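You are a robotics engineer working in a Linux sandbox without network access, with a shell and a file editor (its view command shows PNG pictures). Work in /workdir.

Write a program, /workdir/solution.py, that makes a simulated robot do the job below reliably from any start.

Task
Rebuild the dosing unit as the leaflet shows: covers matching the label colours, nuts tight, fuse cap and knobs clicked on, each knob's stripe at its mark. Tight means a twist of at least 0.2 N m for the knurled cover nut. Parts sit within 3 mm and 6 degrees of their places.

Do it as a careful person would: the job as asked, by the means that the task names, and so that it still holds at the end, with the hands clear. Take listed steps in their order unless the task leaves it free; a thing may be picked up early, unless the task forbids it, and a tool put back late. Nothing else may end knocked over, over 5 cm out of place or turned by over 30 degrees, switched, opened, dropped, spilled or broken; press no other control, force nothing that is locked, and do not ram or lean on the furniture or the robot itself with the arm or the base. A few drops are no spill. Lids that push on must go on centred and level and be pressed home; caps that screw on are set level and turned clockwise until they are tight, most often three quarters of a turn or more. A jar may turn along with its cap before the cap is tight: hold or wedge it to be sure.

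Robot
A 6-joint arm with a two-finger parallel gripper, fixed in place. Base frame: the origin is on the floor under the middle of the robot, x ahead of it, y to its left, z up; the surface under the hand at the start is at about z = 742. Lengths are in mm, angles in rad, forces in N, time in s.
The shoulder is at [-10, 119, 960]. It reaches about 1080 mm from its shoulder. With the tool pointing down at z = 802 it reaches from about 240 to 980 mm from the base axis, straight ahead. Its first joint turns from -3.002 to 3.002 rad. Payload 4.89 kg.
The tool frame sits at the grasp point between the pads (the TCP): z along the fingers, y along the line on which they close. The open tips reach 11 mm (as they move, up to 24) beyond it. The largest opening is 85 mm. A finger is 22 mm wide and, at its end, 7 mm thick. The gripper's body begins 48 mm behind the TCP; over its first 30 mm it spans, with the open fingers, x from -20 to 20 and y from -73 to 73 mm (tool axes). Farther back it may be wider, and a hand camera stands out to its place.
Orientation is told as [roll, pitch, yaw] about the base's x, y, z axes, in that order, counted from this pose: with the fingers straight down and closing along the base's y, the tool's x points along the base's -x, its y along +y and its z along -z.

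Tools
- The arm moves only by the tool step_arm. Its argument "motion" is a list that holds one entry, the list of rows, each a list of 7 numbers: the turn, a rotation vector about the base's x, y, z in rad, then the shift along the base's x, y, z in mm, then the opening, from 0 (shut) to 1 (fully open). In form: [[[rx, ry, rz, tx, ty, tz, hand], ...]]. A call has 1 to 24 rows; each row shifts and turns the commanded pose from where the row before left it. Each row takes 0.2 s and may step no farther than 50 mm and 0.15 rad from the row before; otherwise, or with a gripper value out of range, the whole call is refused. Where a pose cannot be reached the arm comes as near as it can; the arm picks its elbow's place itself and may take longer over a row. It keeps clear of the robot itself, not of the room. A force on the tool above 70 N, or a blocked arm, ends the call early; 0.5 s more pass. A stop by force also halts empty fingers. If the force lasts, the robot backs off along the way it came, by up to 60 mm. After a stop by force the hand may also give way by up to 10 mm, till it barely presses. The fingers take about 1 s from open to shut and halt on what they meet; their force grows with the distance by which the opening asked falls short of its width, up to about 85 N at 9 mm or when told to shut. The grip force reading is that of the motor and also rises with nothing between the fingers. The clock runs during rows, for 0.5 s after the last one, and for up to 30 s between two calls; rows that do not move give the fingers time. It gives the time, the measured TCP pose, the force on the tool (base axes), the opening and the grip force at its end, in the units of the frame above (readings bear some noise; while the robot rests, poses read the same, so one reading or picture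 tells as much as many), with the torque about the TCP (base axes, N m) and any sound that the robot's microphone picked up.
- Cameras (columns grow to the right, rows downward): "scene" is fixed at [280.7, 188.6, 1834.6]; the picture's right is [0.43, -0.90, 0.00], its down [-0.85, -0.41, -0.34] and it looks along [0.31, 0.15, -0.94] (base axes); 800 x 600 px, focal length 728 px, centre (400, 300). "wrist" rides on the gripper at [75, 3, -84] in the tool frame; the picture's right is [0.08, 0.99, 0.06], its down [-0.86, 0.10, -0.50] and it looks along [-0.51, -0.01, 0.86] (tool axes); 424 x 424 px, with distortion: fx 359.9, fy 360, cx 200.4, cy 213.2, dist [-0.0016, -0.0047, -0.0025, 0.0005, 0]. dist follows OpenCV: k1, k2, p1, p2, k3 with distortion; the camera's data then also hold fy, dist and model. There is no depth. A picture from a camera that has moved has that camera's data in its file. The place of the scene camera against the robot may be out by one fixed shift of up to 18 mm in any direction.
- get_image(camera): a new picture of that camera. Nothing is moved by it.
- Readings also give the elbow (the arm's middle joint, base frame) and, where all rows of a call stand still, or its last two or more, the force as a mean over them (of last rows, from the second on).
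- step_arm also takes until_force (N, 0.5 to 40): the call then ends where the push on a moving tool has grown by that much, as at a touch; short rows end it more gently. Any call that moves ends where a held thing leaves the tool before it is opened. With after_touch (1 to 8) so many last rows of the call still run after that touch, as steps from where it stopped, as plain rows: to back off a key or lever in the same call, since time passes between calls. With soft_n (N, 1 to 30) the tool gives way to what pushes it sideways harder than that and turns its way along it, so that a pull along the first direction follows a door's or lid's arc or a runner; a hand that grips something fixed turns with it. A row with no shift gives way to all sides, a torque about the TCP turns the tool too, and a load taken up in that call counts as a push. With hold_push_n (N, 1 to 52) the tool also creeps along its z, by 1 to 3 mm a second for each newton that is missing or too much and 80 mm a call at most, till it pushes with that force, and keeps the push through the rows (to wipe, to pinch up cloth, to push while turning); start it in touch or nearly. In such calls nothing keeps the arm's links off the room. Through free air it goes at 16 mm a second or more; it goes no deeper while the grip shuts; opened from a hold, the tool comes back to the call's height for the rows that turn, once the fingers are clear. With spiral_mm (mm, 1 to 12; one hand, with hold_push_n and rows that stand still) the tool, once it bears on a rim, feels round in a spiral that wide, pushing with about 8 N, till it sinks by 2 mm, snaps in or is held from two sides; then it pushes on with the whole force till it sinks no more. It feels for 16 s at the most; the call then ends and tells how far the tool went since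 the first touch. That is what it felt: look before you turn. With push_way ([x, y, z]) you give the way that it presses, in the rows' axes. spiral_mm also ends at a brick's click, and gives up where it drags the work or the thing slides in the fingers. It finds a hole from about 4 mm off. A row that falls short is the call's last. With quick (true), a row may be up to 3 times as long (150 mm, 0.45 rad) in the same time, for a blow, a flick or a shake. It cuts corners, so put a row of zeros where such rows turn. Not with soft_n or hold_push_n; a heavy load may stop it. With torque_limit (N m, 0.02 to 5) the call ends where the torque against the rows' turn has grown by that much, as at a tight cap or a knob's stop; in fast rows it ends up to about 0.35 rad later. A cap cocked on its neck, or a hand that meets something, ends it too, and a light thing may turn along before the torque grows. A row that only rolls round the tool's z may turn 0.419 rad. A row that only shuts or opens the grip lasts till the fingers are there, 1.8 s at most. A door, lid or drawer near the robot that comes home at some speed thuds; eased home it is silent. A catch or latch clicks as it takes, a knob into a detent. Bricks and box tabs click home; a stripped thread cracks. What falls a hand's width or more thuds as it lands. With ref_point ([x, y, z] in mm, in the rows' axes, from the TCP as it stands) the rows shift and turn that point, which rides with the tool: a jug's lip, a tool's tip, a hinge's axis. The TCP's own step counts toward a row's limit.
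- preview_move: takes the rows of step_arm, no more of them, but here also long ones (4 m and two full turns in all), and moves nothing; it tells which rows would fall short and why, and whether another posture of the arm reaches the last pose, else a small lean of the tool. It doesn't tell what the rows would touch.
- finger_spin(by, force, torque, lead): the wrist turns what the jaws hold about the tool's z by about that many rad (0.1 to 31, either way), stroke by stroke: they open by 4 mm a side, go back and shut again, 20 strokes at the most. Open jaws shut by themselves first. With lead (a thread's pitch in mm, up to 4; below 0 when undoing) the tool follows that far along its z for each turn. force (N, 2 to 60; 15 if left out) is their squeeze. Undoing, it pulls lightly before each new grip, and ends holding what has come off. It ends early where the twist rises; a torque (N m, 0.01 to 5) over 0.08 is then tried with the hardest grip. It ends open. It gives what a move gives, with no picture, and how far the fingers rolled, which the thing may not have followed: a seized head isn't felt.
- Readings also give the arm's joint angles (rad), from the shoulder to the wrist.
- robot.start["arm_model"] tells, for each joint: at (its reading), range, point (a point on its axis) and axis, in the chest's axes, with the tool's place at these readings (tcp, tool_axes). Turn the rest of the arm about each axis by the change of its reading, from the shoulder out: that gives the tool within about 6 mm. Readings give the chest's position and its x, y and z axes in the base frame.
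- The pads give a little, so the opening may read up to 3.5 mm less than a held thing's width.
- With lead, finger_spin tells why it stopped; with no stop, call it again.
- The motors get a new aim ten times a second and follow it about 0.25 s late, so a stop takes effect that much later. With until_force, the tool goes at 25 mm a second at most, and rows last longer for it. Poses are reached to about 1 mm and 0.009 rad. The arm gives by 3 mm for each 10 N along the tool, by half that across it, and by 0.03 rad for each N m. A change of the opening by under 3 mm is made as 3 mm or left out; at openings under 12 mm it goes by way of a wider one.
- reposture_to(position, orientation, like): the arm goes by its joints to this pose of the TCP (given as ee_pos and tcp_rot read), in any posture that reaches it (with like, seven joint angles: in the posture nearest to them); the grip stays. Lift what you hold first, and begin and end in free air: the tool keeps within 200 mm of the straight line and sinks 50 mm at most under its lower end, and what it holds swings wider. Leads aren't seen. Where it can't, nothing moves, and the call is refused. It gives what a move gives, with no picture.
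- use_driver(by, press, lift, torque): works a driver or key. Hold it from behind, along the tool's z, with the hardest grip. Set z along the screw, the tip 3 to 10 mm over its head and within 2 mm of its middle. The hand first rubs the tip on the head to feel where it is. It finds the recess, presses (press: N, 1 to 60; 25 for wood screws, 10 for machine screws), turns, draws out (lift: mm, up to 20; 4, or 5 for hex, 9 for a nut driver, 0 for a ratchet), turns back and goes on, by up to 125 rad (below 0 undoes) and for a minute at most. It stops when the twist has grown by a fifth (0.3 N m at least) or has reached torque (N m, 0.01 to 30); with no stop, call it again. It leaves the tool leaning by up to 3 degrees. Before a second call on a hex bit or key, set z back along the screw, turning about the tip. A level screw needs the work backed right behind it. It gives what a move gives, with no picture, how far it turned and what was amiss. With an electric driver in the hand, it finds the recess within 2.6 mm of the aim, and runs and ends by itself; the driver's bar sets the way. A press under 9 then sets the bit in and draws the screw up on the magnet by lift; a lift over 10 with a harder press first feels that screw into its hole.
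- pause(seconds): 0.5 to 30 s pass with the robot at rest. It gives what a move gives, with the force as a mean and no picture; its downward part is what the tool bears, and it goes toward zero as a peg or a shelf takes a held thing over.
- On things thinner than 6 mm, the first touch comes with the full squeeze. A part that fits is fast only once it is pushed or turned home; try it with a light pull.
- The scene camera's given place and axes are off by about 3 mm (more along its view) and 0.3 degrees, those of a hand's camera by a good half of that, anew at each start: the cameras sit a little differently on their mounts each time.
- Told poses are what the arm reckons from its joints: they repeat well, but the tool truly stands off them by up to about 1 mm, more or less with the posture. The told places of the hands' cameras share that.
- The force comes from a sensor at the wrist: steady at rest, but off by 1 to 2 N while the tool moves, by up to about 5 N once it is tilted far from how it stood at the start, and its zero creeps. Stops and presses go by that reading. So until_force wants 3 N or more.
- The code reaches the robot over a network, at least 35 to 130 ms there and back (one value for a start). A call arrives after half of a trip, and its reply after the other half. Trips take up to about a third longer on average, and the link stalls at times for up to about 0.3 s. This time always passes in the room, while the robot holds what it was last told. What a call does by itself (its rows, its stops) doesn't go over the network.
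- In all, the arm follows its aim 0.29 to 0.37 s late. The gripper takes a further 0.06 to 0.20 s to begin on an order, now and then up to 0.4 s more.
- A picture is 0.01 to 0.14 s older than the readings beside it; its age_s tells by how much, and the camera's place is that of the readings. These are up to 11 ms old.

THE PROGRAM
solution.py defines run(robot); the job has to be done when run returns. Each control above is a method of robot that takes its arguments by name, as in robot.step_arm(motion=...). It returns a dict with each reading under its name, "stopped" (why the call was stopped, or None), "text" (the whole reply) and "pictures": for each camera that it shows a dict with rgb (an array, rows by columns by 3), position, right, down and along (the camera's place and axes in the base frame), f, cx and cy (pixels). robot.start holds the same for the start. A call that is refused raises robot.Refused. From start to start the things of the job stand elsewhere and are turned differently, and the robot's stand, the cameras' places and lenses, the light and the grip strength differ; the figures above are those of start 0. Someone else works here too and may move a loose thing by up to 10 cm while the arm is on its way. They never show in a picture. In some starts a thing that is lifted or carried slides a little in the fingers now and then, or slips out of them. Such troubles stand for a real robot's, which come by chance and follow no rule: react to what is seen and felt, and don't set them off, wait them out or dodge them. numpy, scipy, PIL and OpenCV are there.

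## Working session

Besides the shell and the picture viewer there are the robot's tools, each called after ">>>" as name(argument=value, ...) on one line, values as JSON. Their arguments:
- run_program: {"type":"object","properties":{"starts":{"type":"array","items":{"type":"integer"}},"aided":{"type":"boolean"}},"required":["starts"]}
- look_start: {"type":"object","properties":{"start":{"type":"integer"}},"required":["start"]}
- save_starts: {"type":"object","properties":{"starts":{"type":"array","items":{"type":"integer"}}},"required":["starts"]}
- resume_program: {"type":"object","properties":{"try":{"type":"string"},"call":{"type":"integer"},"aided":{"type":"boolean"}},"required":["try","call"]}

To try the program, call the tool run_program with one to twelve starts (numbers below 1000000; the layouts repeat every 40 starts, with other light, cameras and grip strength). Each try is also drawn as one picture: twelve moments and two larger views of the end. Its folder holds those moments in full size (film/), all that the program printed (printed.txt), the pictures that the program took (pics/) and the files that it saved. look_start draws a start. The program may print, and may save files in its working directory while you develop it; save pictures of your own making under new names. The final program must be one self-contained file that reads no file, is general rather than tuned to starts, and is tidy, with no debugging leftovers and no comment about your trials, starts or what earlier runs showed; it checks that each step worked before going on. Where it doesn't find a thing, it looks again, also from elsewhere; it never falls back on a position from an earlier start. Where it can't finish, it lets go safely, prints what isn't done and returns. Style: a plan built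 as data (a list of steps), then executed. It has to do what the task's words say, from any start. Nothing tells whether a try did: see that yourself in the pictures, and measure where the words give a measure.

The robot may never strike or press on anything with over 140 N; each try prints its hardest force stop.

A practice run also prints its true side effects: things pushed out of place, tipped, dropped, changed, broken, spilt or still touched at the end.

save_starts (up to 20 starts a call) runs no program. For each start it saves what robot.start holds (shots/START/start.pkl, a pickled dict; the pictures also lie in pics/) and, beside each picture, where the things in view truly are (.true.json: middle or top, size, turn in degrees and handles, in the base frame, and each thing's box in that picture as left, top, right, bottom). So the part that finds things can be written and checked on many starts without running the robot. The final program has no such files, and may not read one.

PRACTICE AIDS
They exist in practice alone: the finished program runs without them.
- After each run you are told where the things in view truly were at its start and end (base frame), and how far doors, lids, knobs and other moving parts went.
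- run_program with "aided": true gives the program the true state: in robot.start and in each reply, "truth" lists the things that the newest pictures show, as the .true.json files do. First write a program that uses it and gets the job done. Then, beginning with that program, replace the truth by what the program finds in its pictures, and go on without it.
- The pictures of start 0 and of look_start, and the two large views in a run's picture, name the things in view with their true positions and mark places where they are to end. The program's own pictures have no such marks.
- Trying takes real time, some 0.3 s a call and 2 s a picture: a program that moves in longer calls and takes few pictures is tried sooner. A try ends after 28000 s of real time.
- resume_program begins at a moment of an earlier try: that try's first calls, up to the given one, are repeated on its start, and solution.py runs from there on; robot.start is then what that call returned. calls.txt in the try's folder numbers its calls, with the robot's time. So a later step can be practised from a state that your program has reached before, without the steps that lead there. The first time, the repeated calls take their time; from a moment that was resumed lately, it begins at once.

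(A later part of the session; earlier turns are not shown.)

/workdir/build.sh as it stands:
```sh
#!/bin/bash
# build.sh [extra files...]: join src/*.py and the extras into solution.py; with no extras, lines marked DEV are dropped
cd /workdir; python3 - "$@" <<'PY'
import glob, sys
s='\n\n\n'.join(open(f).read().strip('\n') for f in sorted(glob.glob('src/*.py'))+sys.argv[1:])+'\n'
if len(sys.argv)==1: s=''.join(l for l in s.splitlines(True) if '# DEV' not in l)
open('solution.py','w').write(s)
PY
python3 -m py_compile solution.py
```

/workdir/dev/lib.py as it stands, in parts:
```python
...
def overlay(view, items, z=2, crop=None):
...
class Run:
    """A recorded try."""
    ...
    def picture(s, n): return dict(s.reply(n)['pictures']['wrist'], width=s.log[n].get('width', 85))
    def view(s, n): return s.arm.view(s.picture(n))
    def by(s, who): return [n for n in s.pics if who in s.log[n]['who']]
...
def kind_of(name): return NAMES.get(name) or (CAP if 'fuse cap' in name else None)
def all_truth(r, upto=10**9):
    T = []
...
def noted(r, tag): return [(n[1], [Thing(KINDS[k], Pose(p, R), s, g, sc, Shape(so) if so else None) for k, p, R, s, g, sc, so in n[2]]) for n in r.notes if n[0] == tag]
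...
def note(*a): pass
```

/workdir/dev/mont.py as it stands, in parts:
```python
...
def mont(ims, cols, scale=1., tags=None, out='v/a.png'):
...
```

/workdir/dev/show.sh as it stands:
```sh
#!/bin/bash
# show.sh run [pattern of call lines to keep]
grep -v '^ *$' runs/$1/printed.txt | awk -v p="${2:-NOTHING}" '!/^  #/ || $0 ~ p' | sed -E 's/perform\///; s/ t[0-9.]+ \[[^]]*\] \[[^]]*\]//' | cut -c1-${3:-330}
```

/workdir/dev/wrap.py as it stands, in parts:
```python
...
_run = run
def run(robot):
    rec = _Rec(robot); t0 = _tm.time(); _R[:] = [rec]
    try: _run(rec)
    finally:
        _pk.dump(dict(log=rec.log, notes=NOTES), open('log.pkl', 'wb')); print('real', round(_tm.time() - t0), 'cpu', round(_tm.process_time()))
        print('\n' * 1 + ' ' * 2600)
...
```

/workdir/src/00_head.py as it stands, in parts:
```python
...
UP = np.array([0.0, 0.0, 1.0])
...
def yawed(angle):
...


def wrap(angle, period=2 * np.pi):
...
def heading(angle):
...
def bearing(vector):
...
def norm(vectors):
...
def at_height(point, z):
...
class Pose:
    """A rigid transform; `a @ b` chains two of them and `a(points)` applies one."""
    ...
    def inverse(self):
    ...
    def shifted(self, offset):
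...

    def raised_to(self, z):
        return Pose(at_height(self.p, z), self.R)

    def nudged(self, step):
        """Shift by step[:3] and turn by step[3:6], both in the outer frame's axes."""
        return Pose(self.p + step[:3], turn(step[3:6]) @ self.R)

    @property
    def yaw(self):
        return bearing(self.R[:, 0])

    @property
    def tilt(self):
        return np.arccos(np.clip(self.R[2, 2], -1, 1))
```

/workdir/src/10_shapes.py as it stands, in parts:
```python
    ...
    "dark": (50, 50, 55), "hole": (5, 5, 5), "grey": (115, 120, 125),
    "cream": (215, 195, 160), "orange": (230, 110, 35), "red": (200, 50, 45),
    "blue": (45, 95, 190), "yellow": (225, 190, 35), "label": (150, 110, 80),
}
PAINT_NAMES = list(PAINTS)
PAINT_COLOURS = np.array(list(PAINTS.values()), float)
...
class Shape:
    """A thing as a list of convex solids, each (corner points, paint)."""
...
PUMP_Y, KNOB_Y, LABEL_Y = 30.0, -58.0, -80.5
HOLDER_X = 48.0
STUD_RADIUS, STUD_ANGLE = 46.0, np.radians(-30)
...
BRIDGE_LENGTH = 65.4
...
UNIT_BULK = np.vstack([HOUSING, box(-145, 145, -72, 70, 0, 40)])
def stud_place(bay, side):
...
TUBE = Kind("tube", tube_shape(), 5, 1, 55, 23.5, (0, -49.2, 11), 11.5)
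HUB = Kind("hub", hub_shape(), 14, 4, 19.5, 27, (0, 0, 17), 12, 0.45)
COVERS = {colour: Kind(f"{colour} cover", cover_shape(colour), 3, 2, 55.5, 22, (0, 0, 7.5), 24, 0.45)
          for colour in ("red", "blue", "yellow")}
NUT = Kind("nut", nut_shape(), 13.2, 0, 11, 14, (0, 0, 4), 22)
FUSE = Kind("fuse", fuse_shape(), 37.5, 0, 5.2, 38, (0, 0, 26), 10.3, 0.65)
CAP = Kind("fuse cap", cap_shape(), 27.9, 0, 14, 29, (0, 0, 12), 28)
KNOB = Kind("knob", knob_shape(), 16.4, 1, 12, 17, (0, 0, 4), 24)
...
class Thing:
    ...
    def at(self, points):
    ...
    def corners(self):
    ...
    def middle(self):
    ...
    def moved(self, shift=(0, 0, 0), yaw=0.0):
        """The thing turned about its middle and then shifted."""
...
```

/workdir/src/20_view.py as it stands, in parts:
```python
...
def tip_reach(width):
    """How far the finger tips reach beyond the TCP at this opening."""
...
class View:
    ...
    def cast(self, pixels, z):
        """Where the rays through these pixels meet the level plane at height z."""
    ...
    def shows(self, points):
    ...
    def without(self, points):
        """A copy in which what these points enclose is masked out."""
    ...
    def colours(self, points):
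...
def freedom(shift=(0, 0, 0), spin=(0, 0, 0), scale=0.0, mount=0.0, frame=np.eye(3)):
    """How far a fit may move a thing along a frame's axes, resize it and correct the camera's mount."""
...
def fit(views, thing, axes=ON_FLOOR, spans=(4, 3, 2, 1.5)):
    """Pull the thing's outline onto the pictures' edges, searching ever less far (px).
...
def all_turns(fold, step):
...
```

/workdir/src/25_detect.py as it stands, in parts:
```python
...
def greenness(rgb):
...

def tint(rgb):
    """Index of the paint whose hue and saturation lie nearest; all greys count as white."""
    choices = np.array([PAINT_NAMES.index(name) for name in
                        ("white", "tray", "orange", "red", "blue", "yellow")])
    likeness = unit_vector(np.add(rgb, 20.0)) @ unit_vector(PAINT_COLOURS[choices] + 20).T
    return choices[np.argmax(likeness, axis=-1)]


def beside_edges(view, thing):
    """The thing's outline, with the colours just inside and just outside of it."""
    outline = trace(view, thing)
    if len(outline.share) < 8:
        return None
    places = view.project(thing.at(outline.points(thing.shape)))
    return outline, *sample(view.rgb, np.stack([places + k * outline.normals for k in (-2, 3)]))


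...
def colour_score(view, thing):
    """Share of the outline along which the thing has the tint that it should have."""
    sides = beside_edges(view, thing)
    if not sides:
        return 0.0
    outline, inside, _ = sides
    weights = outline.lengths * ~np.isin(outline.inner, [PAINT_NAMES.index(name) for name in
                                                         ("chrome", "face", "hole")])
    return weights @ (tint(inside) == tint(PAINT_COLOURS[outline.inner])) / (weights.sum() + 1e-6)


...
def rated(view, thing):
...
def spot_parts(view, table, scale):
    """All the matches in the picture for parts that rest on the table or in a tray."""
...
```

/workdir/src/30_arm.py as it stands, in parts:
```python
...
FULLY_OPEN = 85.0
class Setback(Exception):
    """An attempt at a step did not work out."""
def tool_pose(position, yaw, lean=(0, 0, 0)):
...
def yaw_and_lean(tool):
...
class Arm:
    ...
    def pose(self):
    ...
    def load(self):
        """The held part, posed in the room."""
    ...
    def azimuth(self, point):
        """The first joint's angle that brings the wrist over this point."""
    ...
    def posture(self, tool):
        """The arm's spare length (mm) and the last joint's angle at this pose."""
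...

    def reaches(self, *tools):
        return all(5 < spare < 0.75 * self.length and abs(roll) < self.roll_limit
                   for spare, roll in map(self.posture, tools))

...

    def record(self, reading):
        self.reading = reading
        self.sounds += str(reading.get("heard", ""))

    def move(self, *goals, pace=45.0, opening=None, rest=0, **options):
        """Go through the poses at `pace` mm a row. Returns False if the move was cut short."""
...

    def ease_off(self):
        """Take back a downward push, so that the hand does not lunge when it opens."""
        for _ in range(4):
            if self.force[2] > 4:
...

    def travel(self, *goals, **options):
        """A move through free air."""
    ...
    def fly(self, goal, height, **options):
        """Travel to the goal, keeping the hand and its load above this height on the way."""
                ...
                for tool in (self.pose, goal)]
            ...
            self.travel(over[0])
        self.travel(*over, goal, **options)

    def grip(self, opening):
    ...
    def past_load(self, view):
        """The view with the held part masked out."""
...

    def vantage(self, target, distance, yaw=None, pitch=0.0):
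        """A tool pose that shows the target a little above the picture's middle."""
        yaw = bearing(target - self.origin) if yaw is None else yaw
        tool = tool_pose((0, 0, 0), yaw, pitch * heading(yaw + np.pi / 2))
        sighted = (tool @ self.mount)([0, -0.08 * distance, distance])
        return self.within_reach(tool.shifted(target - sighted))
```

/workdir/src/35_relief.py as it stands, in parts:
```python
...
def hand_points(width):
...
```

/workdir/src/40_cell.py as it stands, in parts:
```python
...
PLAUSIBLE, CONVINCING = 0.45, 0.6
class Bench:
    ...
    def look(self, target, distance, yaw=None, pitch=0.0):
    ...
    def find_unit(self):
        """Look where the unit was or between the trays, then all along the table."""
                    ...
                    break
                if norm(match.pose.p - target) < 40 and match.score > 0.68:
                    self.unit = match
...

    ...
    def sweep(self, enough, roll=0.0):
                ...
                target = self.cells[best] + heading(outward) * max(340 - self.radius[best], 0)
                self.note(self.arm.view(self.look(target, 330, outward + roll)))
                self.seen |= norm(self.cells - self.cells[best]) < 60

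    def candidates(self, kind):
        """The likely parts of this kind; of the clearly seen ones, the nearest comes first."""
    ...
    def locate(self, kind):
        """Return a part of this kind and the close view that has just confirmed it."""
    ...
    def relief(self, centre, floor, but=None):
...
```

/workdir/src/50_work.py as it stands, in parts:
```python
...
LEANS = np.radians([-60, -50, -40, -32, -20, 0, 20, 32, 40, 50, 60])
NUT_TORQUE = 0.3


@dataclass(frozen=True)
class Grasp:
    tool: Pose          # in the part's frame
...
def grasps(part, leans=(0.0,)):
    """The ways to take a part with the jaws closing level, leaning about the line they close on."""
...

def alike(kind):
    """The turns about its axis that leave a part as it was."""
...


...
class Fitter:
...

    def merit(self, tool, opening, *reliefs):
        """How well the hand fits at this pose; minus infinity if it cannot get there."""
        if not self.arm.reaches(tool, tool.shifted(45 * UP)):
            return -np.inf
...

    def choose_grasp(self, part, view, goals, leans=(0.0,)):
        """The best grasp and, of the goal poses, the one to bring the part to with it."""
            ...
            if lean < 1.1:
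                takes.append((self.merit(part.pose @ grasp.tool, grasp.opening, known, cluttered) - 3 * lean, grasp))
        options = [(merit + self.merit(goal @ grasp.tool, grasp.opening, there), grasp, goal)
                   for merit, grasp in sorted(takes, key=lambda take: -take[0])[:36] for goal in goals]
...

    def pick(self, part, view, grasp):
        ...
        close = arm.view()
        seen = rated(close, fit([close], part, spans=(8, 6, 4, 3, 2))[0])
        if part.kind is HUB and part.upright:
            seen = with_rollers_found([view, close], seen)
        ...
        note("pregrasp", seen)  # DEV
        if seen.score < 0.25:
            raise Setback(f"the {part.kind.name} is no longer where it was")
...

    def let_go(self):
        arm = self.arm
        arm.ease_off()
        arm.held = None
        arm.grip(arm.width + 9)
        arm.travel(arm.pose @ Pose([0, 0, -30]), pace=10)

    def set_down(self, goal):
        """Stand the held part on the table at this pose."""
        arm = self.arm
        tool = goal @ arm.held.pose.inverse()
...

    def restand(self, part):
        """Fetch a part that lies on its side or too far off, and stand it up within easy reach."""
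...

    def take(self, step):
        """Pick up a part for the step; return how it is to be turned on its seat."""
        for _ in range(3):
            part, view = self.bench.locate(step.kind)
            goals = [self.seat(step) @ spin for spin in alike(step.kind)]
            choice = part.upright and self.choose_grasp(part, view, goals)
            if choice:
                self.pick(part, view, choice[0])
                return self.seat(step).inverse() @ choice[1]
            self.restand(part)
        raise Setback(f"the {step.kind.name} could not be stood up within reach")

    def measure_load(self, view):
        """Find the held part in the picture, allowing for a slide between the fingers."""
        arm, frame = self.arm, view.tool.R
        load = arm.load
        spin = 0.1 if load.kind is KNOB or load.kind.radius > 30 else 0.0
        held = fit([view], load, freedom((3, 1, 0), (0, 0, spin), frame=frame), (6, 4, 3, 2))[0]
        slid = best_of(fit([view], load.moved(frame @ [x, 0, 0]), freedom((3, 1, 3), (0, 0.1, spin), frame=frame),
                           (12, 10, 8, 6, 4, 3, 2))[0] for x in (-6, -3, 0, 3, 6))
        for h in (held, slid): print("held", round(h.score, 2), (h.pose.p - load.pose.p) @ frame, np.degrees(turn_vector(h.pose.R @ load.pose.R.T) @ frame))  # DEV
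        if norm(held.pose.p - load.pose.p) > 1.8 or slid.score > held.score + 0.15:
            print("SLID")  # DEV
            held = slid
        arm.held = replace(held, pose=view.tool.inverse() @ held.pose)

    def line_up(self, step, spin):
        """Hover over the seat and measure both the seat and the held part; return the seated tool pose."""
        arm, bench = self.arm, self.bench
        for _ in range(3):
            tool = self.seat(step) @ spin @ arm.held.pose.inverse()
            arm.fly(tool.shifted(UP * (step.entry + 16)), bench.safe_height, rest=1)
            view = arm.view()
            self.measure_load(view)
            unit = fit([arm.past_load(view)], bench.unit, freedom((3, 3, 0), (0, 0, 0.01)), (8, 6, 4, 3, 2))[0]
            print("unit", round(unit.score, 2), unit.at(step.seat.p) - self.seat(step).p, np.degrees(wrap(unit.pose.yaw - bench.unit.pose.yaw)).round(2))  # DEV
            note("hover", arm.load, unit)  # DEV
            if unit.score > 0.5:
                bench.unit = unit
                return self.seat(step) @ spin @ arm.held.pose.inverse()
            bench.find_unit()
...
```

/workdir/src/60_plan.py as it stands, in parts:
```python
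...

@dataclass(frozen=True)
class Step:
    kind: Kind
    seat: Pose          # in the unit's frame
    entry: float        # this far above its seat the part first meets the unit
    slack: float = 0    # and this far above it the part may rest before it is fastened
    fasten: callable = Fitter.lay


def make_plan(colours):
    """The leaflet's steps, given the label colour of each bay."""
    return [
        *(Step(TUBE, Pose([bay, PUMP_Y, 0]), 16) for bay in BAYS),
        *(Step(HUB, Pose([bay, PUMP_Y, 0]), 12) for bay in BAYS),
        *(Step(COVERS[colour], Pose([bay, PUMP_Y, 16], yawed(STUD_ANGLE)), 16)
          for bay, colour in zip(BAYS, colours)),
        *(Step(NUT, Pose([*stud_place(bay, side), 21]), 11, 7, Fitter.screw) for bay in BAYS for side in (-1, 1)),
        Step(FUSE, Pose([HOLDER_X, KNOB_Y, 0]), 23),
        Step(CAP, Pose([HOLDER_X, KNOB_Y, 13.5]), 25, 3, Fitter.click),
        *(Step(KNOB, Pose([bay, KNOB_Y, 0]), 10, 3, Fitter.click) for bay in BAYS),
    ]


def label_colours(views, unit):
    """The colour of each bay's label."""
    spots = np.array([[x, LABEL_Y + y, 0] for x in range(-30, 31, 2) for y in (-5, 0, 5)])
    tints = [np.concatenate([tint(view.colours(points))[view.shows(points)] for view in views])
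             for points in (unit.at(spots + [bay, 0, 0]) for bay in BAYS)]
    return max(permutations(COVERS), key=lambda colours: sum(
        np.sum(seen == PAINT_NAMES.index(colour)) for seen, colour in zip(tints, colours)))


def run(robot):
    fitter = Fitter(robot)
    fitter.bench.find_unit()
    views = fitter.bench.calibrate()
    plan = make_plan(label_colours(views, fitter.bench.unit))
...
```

>>> run_program(starts=[1003,1], aided=true)

```text
start 1003: the program ran to its end; ended at 43 s after 225 calls; force stops 0; side effects: none; picture: runs/013_start1003/film.png
truly, at the start (base frame, mm): white dosing unit middle [465.0, 355.0, 779.0], turned -11.0 degrees; cream squeeze tube middle [430.0, 791.0, 746.0], turned -60.0 degrees; orange roller hub middle [484.0, 636.0, 749.0], turned -171.0 degrees; red pump cover middle [535.0, 798.0, 746.0], turned -17.0 degrees; cream squeeze tube middle [461.0, 708.0, 746.0], turned 97.0 degrees; orange roller hub middle [337.0, 784.0, 749.0], turned 40.0 degrees; blue pump cover middle [596.0, 699.0, 746.0], turned 106.0 degrees; cream squeeze tube middle [722.0, 139.0, 746.0], turned 74.0 degrees; orange roller hub middle [736.0, 24.0, 749.0], turned 104.0 degrees; yellow pump cover middle [598.0, 142.0, 746.0], turned 40.0 degrees; ceramic fuse middle [461.0, -58.0, 755.0], turned -26.0 degrees; knurled cover nut middle [358.0, 731.0, 742.0], turned 63.0 degrees; knurled cover nut middle [362.0, 671.0, 742.0], turned -60.0 degrees; black speed knob middle [625.0, 77.0, 744.0], turned -110.0 degrees; knurled cover nut middle [371.0, 613.0, 742.0], turned -117.0 degrees; knurled cover nut middle [466.0, 88.0, 742.0], turned -56.0 degrees
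truly, at the end (base frame, mm): white dosing unit middle [465.0, 355.0, 779.0], turned -11.0 degrees; cream squeeze tube middle [430.0, 791.0, 746.0], turned -60.0 degrees; orange roller hub middle [484.0, 636.0, 749.0], turned -171.0 degrees; red pump cover middle [535.0, 798.0, 746.0], turned -17.0 degrees; cream squeeze tube middle [461.0, 708.0, 746.0], turned 97.0 degrees; orange roller hub middle [337.0, 784.0, 749.0], turned 40.0 degrees; blue pump cover middle [596.0, 699.0, 746.0], turned 106.0 degrees; cream squeeze tube middle [722.0, 139.0, 746.0], turned 74.0 degrees; orange roller hub middle [736.0, 24.0, 749.0], turned 104.0 degrees; yellow pump cover middle [598.0, 142.0, 746.0], turned 40.0 degrees; ceramic fuse middle [461.0, -58.0, 755.0], turned -26.0 degrees; knurled cover nut middle [358.0, 731.0, 742.0], turned 63.0 degrees; knurled cover nut middle [362.0, 671.0, 742.0], turned -60.0 degrees; black speed knob middle [625.0, 77.0, 744.0], turned -110.0 degrees; knurled cover nut middle [371.0, 613.0, 742.0], turned -117.0 degrees; knurled cover nut middle [466.0, 88.0, 742.0], turned -56.0 degrees
100 True 260 260 320 380 410 410 | 215 185 - | 245 290 320
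90 True 260 245 305 350 380 395 | 215 185 - | 230 275 290
80 True 260 245 305 350 380 395 | 215 185 - | 230 275 290
70 True 260 245 290 350 380 380 | 215 185 155 | 215 260 290
60 True 260 245 185 335 365 365 | 215 185 - | - 245 275
50 True 260 245 185 170 155 - | 215 185 - | - - -
40 True 260 245 185 170 155 - | 215 185 155 | - - -
30 True 260 245 185 170 155 - | 215 185 155 | - - -
20 True 260 245 185 170 155 - | 215 185 - | - - -
10 True 260 245 185 170 155 - | 215 185 - | - - -
0 True 260 245 185 170 155 - | 215 185 - | - - -
-10 True 260 245 185 170 155 - | 215 185 - | - - -
-20 True 260 245 185 170 155 - | 215 185 - | - - -
-30 True 260 245 185 170 155 - | 215 185 155 | - - -
-40 True 260 245 185 170 155 - | 215 185 185 | - - -
-50 True 260 245 185 170 155 - | 230 230 230 | - - -
-60 True 260 245 185 170 155 - | 230 230 230 | - - -

start 1: the program ran to its end; ended at 55 s after 225 calls; force stops 0; side effects: none; picture: runs/013_start1/film.png
truly, at the start (base frame, mm): white dosing unit middle [621.0, 375.0, 775.0], turned 165.0 degrees; cream squeeze tube middle [611.0, 777.0, 747.0], turned 89.0 degrees; orange roller hub middle [623.0, 624.0, 749.0], turned 73.0 degrees; red pump cover middle [730.0, 652.0, 747.0], turned -132.0 degrees; cream squeeze tube middle [651.0, 683.0, 747.0], turned -173.0 degrees; orange roller hub middle [522.0, 782.0, 749.0], turned -151.0 degrees; blue pump cover middle [733.0, 782.0, 747.0], turned -134.0 degrees; cream squeeze tube middle [760.0, 157.0, 747.0], turned 10.0 degrees; orange roller hub middle [883.0, 99.0, 749.0], turned 80.0 degrees; yellow pump cover middle [859.0, 194.0, 747.0], turned 29.0 degrees; ceramic fuse middle [716.0, 9.0, 754.0], turned 35.0 degrees; knurled cover nut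 middle [556.0, 720.0, 743.0], turned 25.0 degrees; knurled cover nut middle [531.0, 676.0, 743.0], turned -178.0 degrees; black speed knob middle [793.0, 79.0, 744.0], turned -12.0 degrees; knurled cover nut middle [525.0, 636.0, 743.0], turned 25.0 degrees; knurled cover nut middle [651.0, 166.0, 743.0], turned 167.0 degrees
truly, at the end (base frame, mm): white dosing unit middle [621.0, 375.0, 775.0], turned 165.0 degrees; cream squeeze tube middle [611.0, 777.0, 747.0], turned 89.0 degrees; orange roller hub middle [623.0, 624.0, 749.0], turned 73.0 degrees; red pump cover middle [730.0, 652.0, 747.0], turned -132.0 degrees; cream squeeze tube middle [651.0, 683.0, 747.0], turned -173.0 degrees; orange roller hub middle [522.0, 782.0, 749.0], turned -151.0 degrees; blue pump cover middle [733.0, 782.0, 747.0], turned -134.0 degrees; cream squeeze tube middle [760.0, 157.0, 747.0], turned 10.0 degrees; orange roller hub middle [883.0, 99.0, 749.0], turned 80.0 degrees; yellow pump cover middle [859.0, 194.0, 747.0], turned 29.0 degrees; ceramic fuse middle [716.0, 9.0, 754.0], turned 35.0 degrees; knurled cover nut middle [556.0, 720.0, 743.0], turned 25.0 degrees; knurled cover nut middle [531.0, 676.0, 743.0], turned -178.0 degrees; black speed knob middle [793.0, 79.0, 744.0], turned -12.0 degrees; knurled cover nut middle [525.0, 636.0, 743.0], turned 25.0 degrees; knurled cover nut middle [651.0, 166.0, 743.0], turned 167.0 degrees
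100 True 260 245 320 365 395 410 | 215 185 - | 245 290 320
90 True 260 245 305 350 380 395 | 215 185 - | 230 275 290
80 True 260 245 305 350 380 395 | 215 185 - | 230 275 290
70 True 260 245 305 350 380 380 | 215 185 155 | 230 275 290
60 True 260 245 185 335 365 365 | 215 185 - | - 245 275
50 True 260 245 185 170 155 - | 215 185 - | - - -
40 True 260 245 185 170 155 - | 215 185 155 | - - -
30 True 260 245 185 170 155 - | 215 185 155 | - - -
20 True 260 245 185 170 155 - | 215 185 - | - - -
10 True 260 245 185 170 155 - | 215 185 - | - - -
0 True 260 245 185 170 155 - | 215 185 - | - - -
-10 True 260 245 185 170 155 - | 215 185 - | - - -
-20 True 260 245 185 170 155 - | 215 185 - | - - -
-30 True 260 245 185 170 155 - | 215 185 155 | - - -
-40 True 260 245 185 170 155 - | 215 185 185 | - - -
-50 True 260 245 185 170 155 - | 230 230 215 | - - -
-60 True 260 245 185 170 155 - | 230 230 230 | - - -
```

```bash
cd /workdir && mkdir -p old && cp -r src old/src1 && python3 - <<'E'
import re
def sub(f, a, b, n=1):
    s=open(f).read(); assert s.count(a)>=1, (f,a); open(f,'w').write(s.replace(a,b) if n==0 else s.replace(a,b,n))
def between(f, a, b, new):
    s=open(f).read(); i=s.index(a); j=s.index(b,i) if b else len(s); open(f,'w').write(s[:i]+new+s[j:])
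open('dev/ed.py','w').write('''def sub(f, a, b):
    f = F(f); s=open(f).read(); assert s.count(a)==1, (f,a,s.count(a)); open(f,'w').write(s.replace(a,b))
def between(f, a, b, new):
    f = F(f); s=open(f).read(); assert s.count(a)==1, (f,a,s.count(a)); i=s.index(a); j=s.index(b,i+1) if b else len(s); open(f,'w').write(s[:i]+new+s[j:])
def F(f):
    import glob
    return glob.glob(f'/workdir/src/{f:02d}_*')[0] if isinstance(f,int) else f
''')
E
cat > dev/t.py <<'E'
from ed import *
sub(10,'''    "cream": (215, 195, 160), "orange": (230, 110, 35), "red": (200, 50, 45),
    "blue": (45, 95, 190), "yellow": (225, 190, 35), "label": (150, 110, 80),''','''    "cream": (215, 195, 160), "orange": (220, 122, 45), "red": (190, 60, 45),
    "blue": (55, 100, 180), "yellow": (220, 188, 45), "label": (150, 110, 80),''')
between(25,'def tint(rgb):','def beside_edges','''def hue_and_saturation(rgb):
    hsv = cv2.cvtColor(np.float32(np.maximum(rgb, 0) + 20)[None], cv2.COLOR_RGB2HSV)[0]
    return hsv[:, 0], hsv[:, 1]


def may_be(rgb, paints):
    """Whether each colour can show that paint, allowing for a camera's colour cast."""
    hue, saturation = hue_and_saturation(rgb)
    own_hue, own_saturation = hue_and_saturation(PAINT_COLOURS[paints])
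    return np.where(own_saturation > 0.4,
                    (saturation > 0.3) & (abs(wrap(hue - own_hue, 360)) < 19),
                    (saturation < 0.4) & (greenness(rgb) < 0.25))


''')
sub(25,'weights @ (tint(inside) == tint(PAINT_COLOURS[outline.inner])) / (weights.sum() + 1e-6)','weights @ may_be(inside, outline.inner) / (weights.sum() + 1e-6)')
between(30,'    def reaches(self','    def record(self','''    def elbow_room(self, tool):
        """How much nearer the wrist could come before the arm meets the robot's stand."""
        offset = (tool([0, 0, -self.hand_length]) - self.origin)[:2]
        return norm(offset) - np.interp(bearing(offset), (0.5, 0.9), (290, 420))

    def reaches(self, tool, margin=5.0):
        spare, roll = self.posture(tool)
        return min(spare, self.elbow_room(tool)) > margin and abs(roll) < self.roll_limit

    def within_reach(self, tool):
        """The pose, shifted towards the robot or away from it as far as needed."""
        outward = heading(bearing(tool.p - self.origin))
        for _ in range(150):
            way = int(self.elbow_room(tool) < 5) - int(self.posture(tool)[0] < 5)
            if not way:
                break
            tool = tool.shifted(4 * way * outward)
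        return tool

    def between(self, start, goal, pace):
        """One pose for each row from start to goal: around the robot, and never past the roll's stop."""
        ends = []
        for tool in (start, goal):
            (yaw, lean), offset = yaw_and_lean(tool), tool.p - self.origin
            unwound = self.azimuth(tool([0, 0, -self.hand_length])) - self.posture(tool)[1]
            ends.append(np.r_[norm(offset[:2]), bearing(offset), offset[2],
                              unwound + wrap(yaw - unwound), lean])
        change = ends[1] - ends[0]
        length = norm(change[:3] * [1, max(ends[0][0], ends[1][0]), 1])
        count = int(max(length / pace, (abs(change[3]) + norm(change[4:])) / 0.14)) + 1
        return [tool_pose(self.origin + radius * heading(angle) + z * UP, yaw, lean)
                for radius, angle, z, yaw, *lean in np.linspace(*ends, count + 1)[1:]]

''')
sub(30,'''        self.travel(*over, goal, **options)
''','''        via = map(self.within_reach, self.between(*over, 42))
        self.travel(over[0], *via, goal, **options)
''')
sub(30,'''    def ease_off(self):''','''    def carry(self, *points, **options):
        """Bring the held part's origin through the points without turning, which is the most exact."""
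        return self.move(*[self.pose.shifted(point - self.load.pose.p) for point in points], **options)

    def ease_off(self):''')
between(30,'    def vantage(self',None,'''    def vantage(self, target, distance, yaw=None, pitch=0.0):
        """A tool pose that shows the target a little above the picture's middle."""
        outward = bearing(target - self.origin)
        yaw = outward if yaw is None else yaw
        tools = []
        for extra in sorted(np.arange(-8, 11) * 0.05, key=abs):
            lean = pitch * heading(yaw + np.pi / 2) + extra * heading(outward + np.pi / 2)
            tool = tool_pose((0, 0, 0), yaw, lean)
            tools.append(tool.shifted(target - (tool @ self.mount)([0, -0.08 * distance, distance])))
        return self.within_reach(max(
            tools, key=lambda tool: min(self.posture(tool)[0], self.elbow_room(tool), 8)))
''')
sub(30,'''    def reaches(self, tool, margin=5.0):
        spare, roll = self.posture(tool)
        return min(spare, self.elbow_room(tool)) > margin and''','''    def reaches(self, tool):
        spare, roll = self.posture(tool)
        return min(spare, self.elbow_room(tool)) > 5 and''')
sub(30,'''    @property
    def force(self):''','''    @property
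    def tips(self):
        return self.pose([0, 0, tip_reach(self.width)])

    @property
    def force(self):''')
sub(40,'''                self.note(self.arm.view(self.look(target, 330, outward + roll)))
                self.seen |= norm(self.cells - self.cells[best]) < 60
''','''                self.seen |= norm(self.cells - self.cells[best]) < 60
                self.note(self.arm.view(self.look(target, 330, outward + roll)))
''')
sub(40,'match.score > 0.68','match.score > (CONVINCING if self.unit else 0.68)')
sub(10,'4, 19.5, 27, (0, 0, 17), 12, 0.45)','4, 19.5, 27, (0, 0, 16.3), 12, 0.45)')
E
python3 dev/t.py; cat > dev/t.py <<'E'
from lib import *
import json
# which far tubes have no reachable grasp?
r=Run('runs/009_start1000'); arm=r.arm; bad=[]
for s in range(40):
    T=json.load(open(glob.glob(f'shots/{s}/pics/*scene.true.json')[0]))
    for t in T:
        if kind_of(t['name']) is TUBE and norm(t['centre'][:2])>900:
            yaw=np.radians(t['yaw']); p=np.array(t['centre'])-yawed(yaw)@[0,-12.4,11.7]
            part=Thing(TUBE,Pose(p,yawed(yaw)))
            ok=[(abs(int(np.degrees(g.lean))),int(g.width)) for g in grasps(part,LEANS) if arm.reaches(part.pose@g.tool) and arm.reaches((part.pose@g.tool).shifted(45*UP)) and (part.pose@g.tool)(hand_points(int(g.opening)))[:,2].min()>p[2]]
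            if not ok or min(ok)[0]>20: print(s,t['centre'],t['yaw'],sorted(set(ok))[:3])
E
python3 dev/t.py
```

```text
Traceback (most recent call last):
  File "/workdir/dev/t.py", line 8, in <module>
    if kind_of(t['name']) is TUBE and norm(t['centre'][:2])>900:
               ~^^^^^^^^
TypeError: string indices must be integers, not 'str'
```

```bash
cd /workdir && sed -i "s/for t in T:/for t in T['things']:/" dev/t.py && cat >> dev/t.py <<'E'
for n,(t,) in noted(r,'pregrasp')[:3]:
    u=min([u for u in r.log[n-1]['reply']['truth'] if 'tube' in u['name']],key=lambda u:norm(u['centre']-t.pose.p)); print(np.degrees(t.pose.yaw),u['yaw'],t.pose.inverse()(u['centre']))
E
python3 dev/t.py; dev/show.sh 009_start1002 | tail -12 | cut -c1-150
```

```text
2 [775.0, 715.0, 759.0] 93.0 []
5 [633.0, 792.0, 747.0] -159.0 [(32, 11), (40, 11), (40, 65)]
6 [724.0, 715.0, 744.0] 145.0 [(32, 65), (40, 65), (50, 65)]
7 [924.0, 533.0, 748.0] 45.0 [(32, 11), (40, 11), (50, 11)]
8 [877.0, 553.0, 756.0] 116.0 [(32, 65), (40, 65)]
12 [915.0, 539.0, 751.0] 127.0 [(40, 65), (50, 65)]
15 [952.0, 563.0, 751.0] -81.0 [(32, 65), (40, 65), (50, 65)]
28 [922.0, 549.0, 762.0] -103.0 [(32, 11), (32, 65), (40, 11)]
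29 [530.0, 845.0, 763.0] 132.0 [(32, 65), (40, 65), (50, 65)]
31 [795.0, 646.0, 747.0] 102.0 [(32, 65), (40, 65), (50, 65)]
32 [652.0, 797.0, 763.0] 130.0 [(32, 65), (40, 65)]
36 [786.0, 720.0, 762.0] -97.0 [(32, 11), (40, 11), (50, 11)]
-73.15252773766468 -73.0 [  0.71 -11.28   9.84]
43.28867686297382 43.0 [  0.2  -11.69   9.84]
-162.55461023901574 -162.0 [  0.3  -11.14  10.84]
SETBACK the tube is out of reach
locate tube 0.71 [764.02 715.28 748.25] [(0.73, array([763.9 , 714.91, 748.25]))]
locate tube 0.73 [763.9  714.91 748.25] [(0.71, array([763.95, 715.18, 748.25]))]
SETBACK the tube is out of reach
locate tube 0.71 [763.95 715.18 748.25] [(0.73, array([763.76, 714.98, 748.25]))]
locate tube 0.73 [763.76 714.98 748.25] [(0.7, array([764.2 , 715.22, 748.25]))]
SETBACK the tube is out of reach
locate tube 0.7 [764.2  715.22 748.25] [(0.71, array([763.92, 715.31, 748.25]))]
locate tube 0.71 [763.92 715.31 748.25] [(0.68, array([763.89, 715.25, 748.25]))]
SETBACK the tube is out of reach
FAILED it failed four times
real 283 cpu 82
```

```bash
cd /workdir && cat > dev/t.py <<'E'
from lib import *
r=Run('runs/009_start1002'); arm=r.arm
part=Thing(TUBE,Pose([764,715.2,748.2],yawed(np.radians(93))),r.scale)
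L=[]
for g in grasps(part,LEANS):
    t=part.pose@g.tool; sp,roll=arm.posture(t); L.append((round(sp),round(roll,1),int(np.degrees(g.lean)),int(g.width),round(t(hand_points(int(g.opening)))[:,2].min()-748.2)))
print(sorted(L)[-12:])
n=r.by('locate')[-1]; mont([overlay(r.view(n),[part],1.5)],1)
E
python3 dev/t.py
```

```text
[(-17, -1.0, -40, 10, 10), (-17, 2.1, 40, 10, 10), (-11, -2.6, 40, 61, 12), (-11, 0.6, -40, 61, 12), (-6, -2.7, 59, 61, 11), (-6, 0.4, -59, 61, -22), (-5, -1.0, -50, 10, 3), (-5, 2.2, 50, 10, 10), (-3, -2.6, 50, 61, 12), (-3, -0.9, -59, 10, -20), (-3, 0.5, -50, 61, -1), (-3, 2.2, 59, 10, 10)]
```

View /workdir/v/a.png

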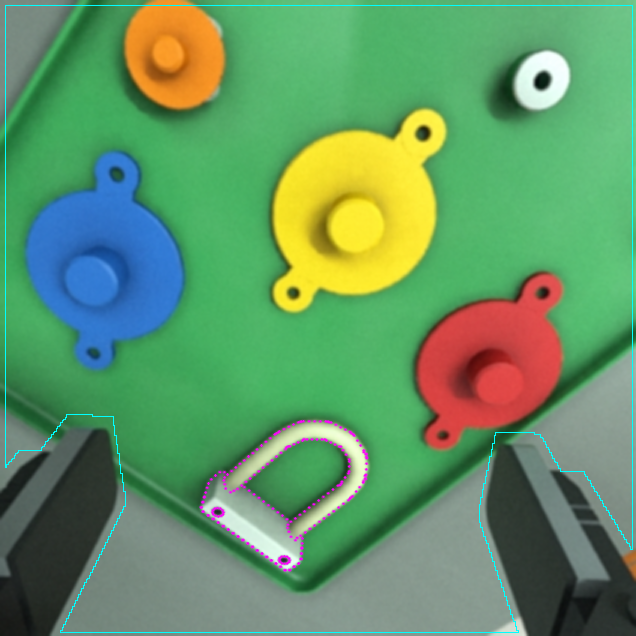

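```bash
cd /workdir && cat > dev/t.py <<'E'
from ed import *
between(50,'@dataclass(frozen=True)\nclass Grasp','def alike','''@dataclass(frozen=True)
class Grasp:
    tool: Pose          # in the part's frame
    width: float
    lean: float
    cost: float

    @property
    def opening(self):
        return min(self.width + 9, FULLY_OPEN)


def grasps(part, leans=(0.0,)):
    """The ways to take a part with the jaws closing level, leaning about the line they close on."""
    kind, yaw = part.kind, part.pose.yaw
    if not part.upright:
        tips = part.at([0, 0, max(kind.height / 2, 15)])
        tips[2] = max(tips[2] - 7, part.corners[:, 2].min() + 1.2)
        holds = [(tips, bearing(part.pose.R[:, 2]), kind.width, 0)]
    elif kind is not TUBE:
        holds = [(part.at(kind.hold), angle, kind.width, 0) for angle in all_turns(2, 10)]
    else:
        holds = [(part.at(kind.hold), yaw, kind.width, 0)]
        if any(leans):
            holds += [(part.at(np.add(kind.hold, [x, 0, 0])), yaw, kind.width, 1.5) for x in (-20, 20)]
            holds += [(part.at(kind.hold), yaw + np.pi / 2, BRIDGE_LENGTH, 0),
                      (part.at([0, -5, 1.5]), yaw + np.pi / 2, 60.2, 8)]
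    for (tips, yaw, width, cost), flip, lean in product(holds, (0, np.pi), leans):
        width *= part.scale
        tool = tool_pose(tips + UP * 12, yaw + flip, lean * heading(yaw + np.pi / 2))
        depth = (12 - 11 * abs(np.sin(lean))) / np.cos(lean) - tip_reach(width)
        yield Grasp(part.pose.inverse() @ tool @ Pose([0, 0, depth]), width, lean, cost)


''')
sub(50,'''NUT_TORQUE = 0.3
''','''NUT_TORQUE = 0.3
SUNK_IN = 7.5       # a part this near to its seat is past every rim
SIDE_STEPS = [radius * heading(angle) for radius, count in ((1.2, 6), (2.2, 10))
              for angle in all_turns(1, 360 / count)]
''')
sub(50,'if not self.arm.reaches(tool, tool.shifted(45 * UP)):','if not (self.arm.reaches(tool) and self.arm.reaches(tool.shifted(45 * UP))):')
sub(50,'''                takes.append((self.merit(part.pose @ grasp.tool, grasp.opening, known, cluttered) - 3 * lean, grasp))
''','''                merit = self.merit(part.pose @ grasp.tool, grasp.opening, known, cluttered)
                takes.append((merit - 3 * lean - grasp.cost, grasp))
''')
sub(50,'''        seen = rated(close, fit([close], part, spans=(8, 6, 4, 3, 2))[0])
''','''        seen = fit([close], part, spans=(8, 6, 4, 3, 2))[0]
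''')
sub(50,'if seen.score < 0.25:','if seen.score < 0.35:')
between(50,'    def let_go(self):','    def set_down','''    def let_go(self):
        """Open the fingers and draw them back off the part."""
        arm = self.arm
        arm.ease_off()
        self.left = arm.pose, arm.held, arm.width
        arm.held = None
        arm.grip(arm.width + 9)
        arm.travel(arm.pose @ Pose([0, 0, -30]), pace=10)

''')
between(50,'    def take(self, step):',None,'''    def take(self, step):
        """Pick up a part for the step in a way that lets it go onto its seat."""
        for _ in range(3):
            part, view = self.bench.locate(step.kind)
            choice = part.upright and self.choose_grasp(part, view, self.seats(step))
            if choice:
                return self.pick(part, view, choice[0])
            self.restand(part)
        raise Setback(f"the {step.kind.name} could not be stood up within reach")

    def measure_load(self, view):
        """Find the held part in the picture.

        A shift towards the camera looks much like a slide out of the fingers; a small one is
        taken for the former, a large one for the latter.
        """
        load, frame = self.arm.load, view.tool.R
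        spin, yaws = (0.1, (0, -0.07, 0.07)) if load.kind.fold in (1, 2) else (0.0, (0,))
        sliding = freedom((0.1, 1, 5), (0, 0, spin), frame=frame)
        fits = [fit([view], load.moved(-drop * UP, yaw), sliding, (6, 4, 3, 2))[0]
                for drop, yaw in product((0, -3, 3, 6, 9, 12), yaws)]
        found = max(fits, key=lambda part: part.score - 0.01 * norm(part.pose.p - load.pose.p))
        print("slide fits", [(round(h.score, 2), round((load.pose.p - h.pose.p)[2], 1)) for h in fits[::len(yaws)]])  # DEV
        if abs(found.pose.p[2] - load.pose.p[2]) < 2:
            found = replace(found, pose=found.pose.raised_to(load.pose.p[2]))
        found = fit([view], found, freedom((2, 1, 0), (0, 0, spin), frame=frame), (5, 4, 3, 2))[0]
        print("held", round(found.score, 2), (found.pose.p - load.pose.p) @ frame, np.degrees(wrap(found.pose.yaw - load.pose.yaw)).round(1))  # DEV
        if found.score > 0.35:
            self.arm.held = replace(found, pose=view.tool.inverse() @ found.pose)

    def line_up(self, step):
        """Hover over the seat, measure it and the held part, and turn the part to match it."""
        arm, bench = self.arm, self.bench
        hover = UP * (step.entry + 16)
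        for _ in range(3):
            around = bench.relief(self.seat(step).p, bench.table)
            tools = [seat @ arm.held.pose.inverse() for seat in self.seats(step)]
            best = np.argmax([self.merit(tool, arm.width + 9, around) for tool in tools])
            arm.fly(tools[best].shifted(hover), bench.safe_height, rest=1)
            view = arm.view()
            self.measure_load(view)
            unit = fit([arm.past_load(view)], bench.unit, freedom((3, 3, 0), (0, 0, 0.01)),
                       (10, 8, 6, 4, 3, 2))[0]
            print("unit", round(unit.score, 2), unit.at(step.seat.p) - self.seat(step).p, np.degrees(wrap(unit.pose.yaw - bench.unit.pose.yaw)).round(2))  # DEV
            note("hover", arm.load, unit)  # DEV
            if unit.score > 0.37:
                bench.unit = unit
                seat = self.seats(step)[best]
                if step.kind.fold and abs(wrap(seat.yaw - arm.load.pose.yaw)) * step.kind.radius > 0.4:
                    arm.travel((seat @ arm.held.pose.inverse()).shifted(hover), rest=2)
                return seat
            bench.find_unit()
        raise Setback("the seat could not be made out")

    def insert(self, step, seat):
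        """Lower the held part onto its seat; where it lands on a rim, try again close by."""
        arm = self.arm
        arm.sounds = ""
        tries = [(np.zeros(3), twist) for twist in (0, *step.twists)] + [(aside, 0) for aside in SIDE_STEPS]
        height, twisted = step.entry + 5, 0
        for aside, twist in tries:
            aim = seat.p + aside
            if twist != twisted:
                arm.move(arm.pose.shifted(3 * UP), pace=3)
                arm.move(Pose(aim + UP * height, yawed(twist) @ seat.R) @ arm.held.pose.inverse(), rest=2)
                twisted = twist
            clear = at_height(arm.load.pose.p, seat.p[2] + height)
            arm.carry(clear, aim + UP * height, pace=4, rest=1)
            arm.carry(aim + UP * (height - 1), aim - 8 * UP, pace=2.5, until_force=step.push)
            gap = arm.load.pose.p[2] - seat.p[2]
            print("touch at", arm.load.pose.p - seat.p, np.degrees(wrap(arm.load.pose.yaw - seat.yaw)).round(1), arm.force)  # DEV
            if gap < SUNK_IN:
                return
            height = gap + 4
        raise Setback(f"the {step.kind.name} did not go in")

    def feel_top(self, step):
        """Touch the part on its seat with the shut finger tips; return how much too high it stands."""
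        arm = self.arm
        top = self.seat(step)(np.multiply([*step.kind.hold[:2], step.kind.height], self.bench.unit.scale))
        if arm.opening:
            arm.grip(0)
        start = arm.pose.shifted(at_height(top - arm.tips, 0))
        arm.move(start, arm.pose.shifted(top - 8 * UP - arm.tips), pace=3, until_force=10)
        print("top at", round(arm.tips[2] - top[2], 1), arm.sounds)  # DEV
        return arm.tips[2] - top[2]

    def check_height(self, step, tolerance=2.0):
        excess = self.feel_top(step)
        if abs(excess) > tolerance:
            raise Setback(f"the {step.kind.name} stands {excess:.0f} mm off its height")

    def lay(self, step):
        self.let_go()
        self.check_height(step)

    def click(self, step):
        """Press the part with the shut finger tips until it is heard to snap on."""
        arm = self.arm
        self.let_go()
        self.check_height(step, SUNK_IN)
        for force in (25, 40, 52, 52):
            if "snap" not in arm.sounds:
                arm.move(rest=8, hold_push_n=force)
                print("pressed", force, arm.force, self.seat(step).inverse()(arm.tips), arm.sounds)  # DEV
        if "snap" not in arm.sounds:
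            raise Setback(f"the {step.kind.name} did not click on")
        arm.ease_off()
        arm.move(arm.pose.shifted(4 * UP), pace=4)
        self.check_height(step)

    def screw(self, step):
        """Run the nut down its stud and tighten it."""
        arm = self.arm
        self.let_go()
        yaw = yaw_and_lean(arm.pose)[0]
        for _ in range(4):
            start = tool_pose(self.seat(step).p + UP * (5 + tip_reach(NUT.width)), yaw)
            arm.travel(start.shifted(16 * UP), opening=NUT.width + 10, pace=10, rest=1)
            arm.travel(arm.pose.shifted(start.p - arm.pose.p), pace=4, until_force=8)
            if DEV_SKIP_SPIN(step): arm.travel(arm.pose.shifted(30 * UP)); return  # DEV
            arm.record(self.robot.finger_spin(by=24, force=30, torque=NUT_TORQUE, lead=1.0))
            arm.opening, yaw = arm.width, yaw_and_lean(arm.pose)[0]
            print("spun", self.seat(step).inverse()(arm.pose([0, 0, tip_reach(21)])))  # DEV
            if "torque" in str(arm.reading["stopped"]):
                arm.travel(arm.pose.shifted(20 * UP), pace=10)
                return self.check_height(step)
        raise Setback("the nut did not come tight")

    def check(self, step):
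        arm, bench = self.arm, self.bench
        if step.kind is KNOB:
            arm.travel(arm.pose.shifted(15 * UP))
            arm.travel(arm.pose.shifted(25 * UP), opening=FULLY_OPEN, rest=5)
            view = arm.view()
            part = Thing(step.kind, self.seat(step), bench.unit.scale)
            seen = fit([view], part, freedom((3, 3, 0), (0, 0, 0.1)), (8, 6, 4, 3, 2))[0]
            print("check", round(seen.score, 2), seen.pose.p - part.pose.p, np.degrees(wrap(seen.pose.yaw - part.pose.yaw)).round(1))  # DEV
            note("check", seen)  # DEV
        solids = [(step.seat(points), paint) for points, paint in step.kind.shape.solids]
        bench.unit = replace(bench.unit, shape=Shape(bench.unit.shape.solids + solids))

    def take_back(self):
        """Grip the part again where it was let go, if it is still there."""
        arm, (tool, part, width) = self.arm, self.left
        arm.fly(tool.shifted(35 * UP), self.bench.safe_height, opening=width + 12, rest=3)
        if arm.move(arm.pose.shifted(tool.p - arm.pose.p), pace=4, until_force=8):
            arm.grip(0)
            arm.held = part

    def recover(self):
        """After a setback: find out whether a part is still held, and lift the hand clear."""
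        arm = self.arm
        arm.ease_off()
        if arm.held:
            arm.grip(0)
            if arm.width < 4:
                print("LOST at", arm.load.pose.p)  # DEV
                self.bench.loose.append(replace(arm.load, pose=arm.load.pose.raised_to(self.bench.table), score=1.0))
                arm.held = None
        arm.move(arm.within_reach(arm.pose.shifted(40 * UP)), pace=10)

    def perform(self, step):
        print("=====", step.kind.name, step.seat.p)  # DEV
        for _ in range(4):
            try:
                if not self.arm.held:
                    self.take(step)
                self.insert(step, self.line_up(step))
                try:
                    step.fasten(self, step)
                except Setback as setback:
                    print(f"SETBACK! {setback}")
                    self.recover()
                self.check(step)
                return
            except Setback as setback:
                print(f"SETBACK {setback}")
                self.recover()
        raise Setback("it failed four times")
''')
sub(50,'''    def merit(self, tool''','''    def seats(self, step):
        return [self.seat(step) @ spin for spin in alike(step.kind)]

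    def merit(self, tool''')
between(60,'    slack: float','def run(robot)','''    fasten: callable = Fitter.lay
    push: float = 12    # N with which it is set in
    twists: tuple = ()  # turns to try if it does not go in


def make_plan(colours):
    """The leaflet's steps, given the label colour of each bay."""
    return [
        *(Step(TUBE, Pose([bay, PUMP_Y, 0]), 16) for bay in BAYS),
        *(Step(HUB, Pose([bay, PUMP_Y, 0]), 12, twists=(0.09, -0.09, 0.18, -0.18)) for bay in BAYS),
        *(Step(COVERS[colour], Pose([bay, PUMP_Y, 16], yawed(STUD_ANGLE)), 16)
          for bay, colour in zip(BAYS, colours)),
        *(Step(NUT, Pose([*stud_place(bay, side), 21]), 11, Fitter.screw, push=10)
          for bay in BAYS for side in (-1, 1)),
        Step(FUSE, Pose([HOLDER_X, KNOB_Y, 0]), 23, push=7),
        Step(CAP, Pose([HOLDER_X, KNOB_Y, 13.5]), 25, Fitter.click),
        *(Step(KNOB, Pose([bay, KNOB_Y, 0]), 10, Fitter.click) for bay in BAYS),
    ]


def label_colours(views, unit):
    """The colour of each bay's label."""
    spots = np.array([[x, LABEL_Y + y, 0] for x in range(-30, 31, 2) for y in (-5, 0, 5)])
    labels = [np.vstack([view.colours(points)[view.shows(points)] for view in views])
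              for points in (unit.at(spots + [bay, 0, 0]) for bay in BAYS)]
    return max(permutations(COVERS), key=lambda colours: sum(
        may_be(seen, [PAINT_NAMES.index(colour)]).mean() for seen, colour in zip(labels, colours)))


''')
E
cd dev && python3 t.py && cd .. && cat >> dev/wrap.py <<'E'
def DEV_SKIP_SPIN(step): return step.seat.p[0] < 100
E
./build.sh dev/wrap.py && cat > dev/t.py <<'E'
from lib import *
import time
# detection regression with the new colour rule, and measure_load on the recorded hovers
for d in ('runs/009_start1003','runs/009_start1002','runs/009_start1004','runs/008_start0'):
    r=Run(d); T=all_truth(r); S={}; F=[]
    print(d, label_colours([r.view(n) for n in r.by('calibrate')], r.unit))
    for n in r.by('sweep')[:5]+r.by('locate')[:3]:
        v=r.view(n).without(r.unit.at(UNIT_BULK))
        for p in spot_parts(v,r.table,r.scale):
            if p.score>0.4:
                hit=any(kind_of(t['name']) is p.kind and norm((t['centre']-p.middle)[:2])<16 for t in T)
                (S.setdefault(p.kind.name,[]).append(int(p.score*100)) if hit else F.append((p.kind.name[-4:],int(p.score*100))))
    print(' ',{k:(min(v),max(v),len(v)) for k,v in S.items()}); print('  other',sorted(F))
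E
python3 dev/t.py
```

```text
runs/009_start1003 ('red', 'blue', 'yellow')
  {'tube': (74, 88, 9), 'hub': (50, 88, 8), 'yellow cover': (71, 77, 2), 'knob': (90, 95, 2), 'red cover': (55, 70, 4), 'blue cover': (61, 61, 1), 'nut': (78, 92, 8), 'fuse': (76, 76, 1)}
  other [(' cap', 73), (' cap', 76), ('fuse', 41), ('fuse', 41), ('fuse', 41), ('fuse', 42), ('fuse', 47), ('fuse', 47), ('fuse', 48), ('fuse', 48), ('fuse', 49), ('fuse', 53), ('fuse', 57), ('fuse', 57), ('fuse', 57), ('fuse', 57), ('fuse', 57), ('fuse', 58), ('fuse', 60), ('fuse', 60), ('fuse', 62), ('fuse', 63), ('fuse', 63), ('fuse', 66), ('fuse', 66), ('fuse', 69), ('fuse', 72), ('fuse', 74), ('fuse', 75), ('fuse', 77), ('fuse', 80), ('knob', 88), ('knob', 94), ('knob', 94), ('knob', 96), ('nut', 41), ('nut', 46), ('nut', 47), ('nut', 48), ('nut', 52), ('nut', 52), ('nut', 52), ('nut', 54), ('nut', 86), ('nut', 89), ('nut', 91), ('nut', 92)]
runs/009_start1002 ('red', 'blue', 'yellow')
  {'tube': (65, 91, 9), 'hub': (42, 90, 7), 'red cover': (56, 60, 2), 'blue cover': (78, 78, 1), 'yellow cover': (73, 82, 2), 'nut': (78, 93, 7), 'fuse': (78, 88, 2), 'knob': (76, 89, 5)}
  other [(' cap', 47), (' cap', 66), (' cap', 81), ('fuse', 40), ('fuse', 40), ('fuse', 41), ('fuse', 41), ('fuse', 42), ('fuse', 43), ('fuse', 44), ('fuse', 46), ('fuse', 47), ('fuse', 48), ('fuse', 49), ('fuse', 51), ('fuse', 51), ('fuse', 52), ('fuse', 56), ('fuse', 57), ('fuse', 57), ('fuse', 58), ('fuse', 60), ('fuse', 60), ('fuse', 60), ('fuse', 63), ('fuse', 64), ('fuse', 64), ('fuse', 66), ('fuse', 67), ('fuse', 70), ('fuse', 71), ('fuse', 76), ('knob', 40), ('knob', 78), ('knob', 79), ('knob', 82), ('knob', 85), ('knob', 92), ('knob', 98), ('nut', 40), ('nut', 41), ('nut', 45), ('nut', 48), ('nut', 48), ('nut', 48), ('nut', 53), ('nut',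 61), ('nut', 77), ('nut', 88)]
runs/009_start1004 ('red', 'blue', 'yellow')
  {'tube': (78, 90, 8), 'hub': (44, 88, 6), 'red cover': (69, 72, 4), 'nut': (79, 91, 10), 'fuse': (77, 86, 2), 'knob': (83, 91, 5), 'yellow cover': (64, 72, 2), 'blue cover': (90, 90, 1)}
  other [(' cap', 65), ('fuse', 40), ('fuse', 41), ('fuse', 41), ('fuse', 42), ('fuse', 43), ('fuse', 44), ('fuse', 47), ('fuse', 48), ('fuse', 48), ('fuse', 52), ('fuse', 54), ('fuse', 56), ('fuse', 56), ('fuse', 57), ('fuse', 59), ('fuse', 60), ('fuse', 61), ('fuse', 61), ('fuse', 63), ('fuse', 63), ('fuse', 64), ('fuse', 65), ('fuse', 65), ('fuse', 65), ('fuse', 66), ('fuse', 67), ('fuse', 69), ('fuse', 70), ('fuse', 71), ('fuse', 73), ('fuse', 74), ('fuse', 74), ('fuse', 75), ('fuse', 76), ('knob', 44), ('knob', 47), ('knob', 83), ('knob', 84), ('knob', 85), ('knob', 88), ('knob', 89), ('knob', 94), ('nut', 43), ('nut', 45), ('nut', 46), ('nut', 49), ('nut', 51), ('nut', 82), ('nut', 83), ('nut', 85), ('nut', 88)]
runs/008_start0 ('red', 'blue', 'yellow')
  {'tube': (79, 91, 8), 'hub': (50, 87, 6), 'nut': (88, 91, 6), 'knob': (89, 97, 4), 'blue cover': (64, 71, 2), 'yellow cover': (53, 72, 3), 'red cover': (73, 86, 2), 'fuse': (85, 85, 1)}
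  other [(' cap', 64), (' cap', 66), ('fuse', 40), ('fuse', 42), ('fuse', 42), ('fuse', 43), ('fuse', 44), ('fuse', 44), ('fuse', 46), ('fuse', 46), ('fuse', 46), ('fuse', 49), ('fuse', 50), ('fuse', 51), ('fuse', 51), ('fuse', 53), ('fuse', 53), ('fuse', 54), ('fuse', 54), ('fuse', 55), ('fuse', 56), ('fuse', 59), ('fuse', 59), ('fuse', 60), ('fuse', 64), ('fuse', 65), ('fuse', 65), ('fuse', 66), ('fuse', 66), ('fuse', 67), ('fuse', 68), ('fuse', 68), ('fuse', 70), ('fuse', 70), ('fuse', 75), ('fuse', 76), ('knob', 44), ('knob', 86), ('knob', 86), ('knob', 89), ('knob', 90), ('knob', 93), ('knob', 95), ('nut', 40), ('nut', 40), ('nut', 43), ('nut', 43), ('nut', 44), ('nut', 45), ('nut', 46), ('nut', 46), ('nut', 46), ('nut', 58), ('nut', 85), ('nut', 87), ('nut', 89), ('nut', 90), ('tube', 41)]
```

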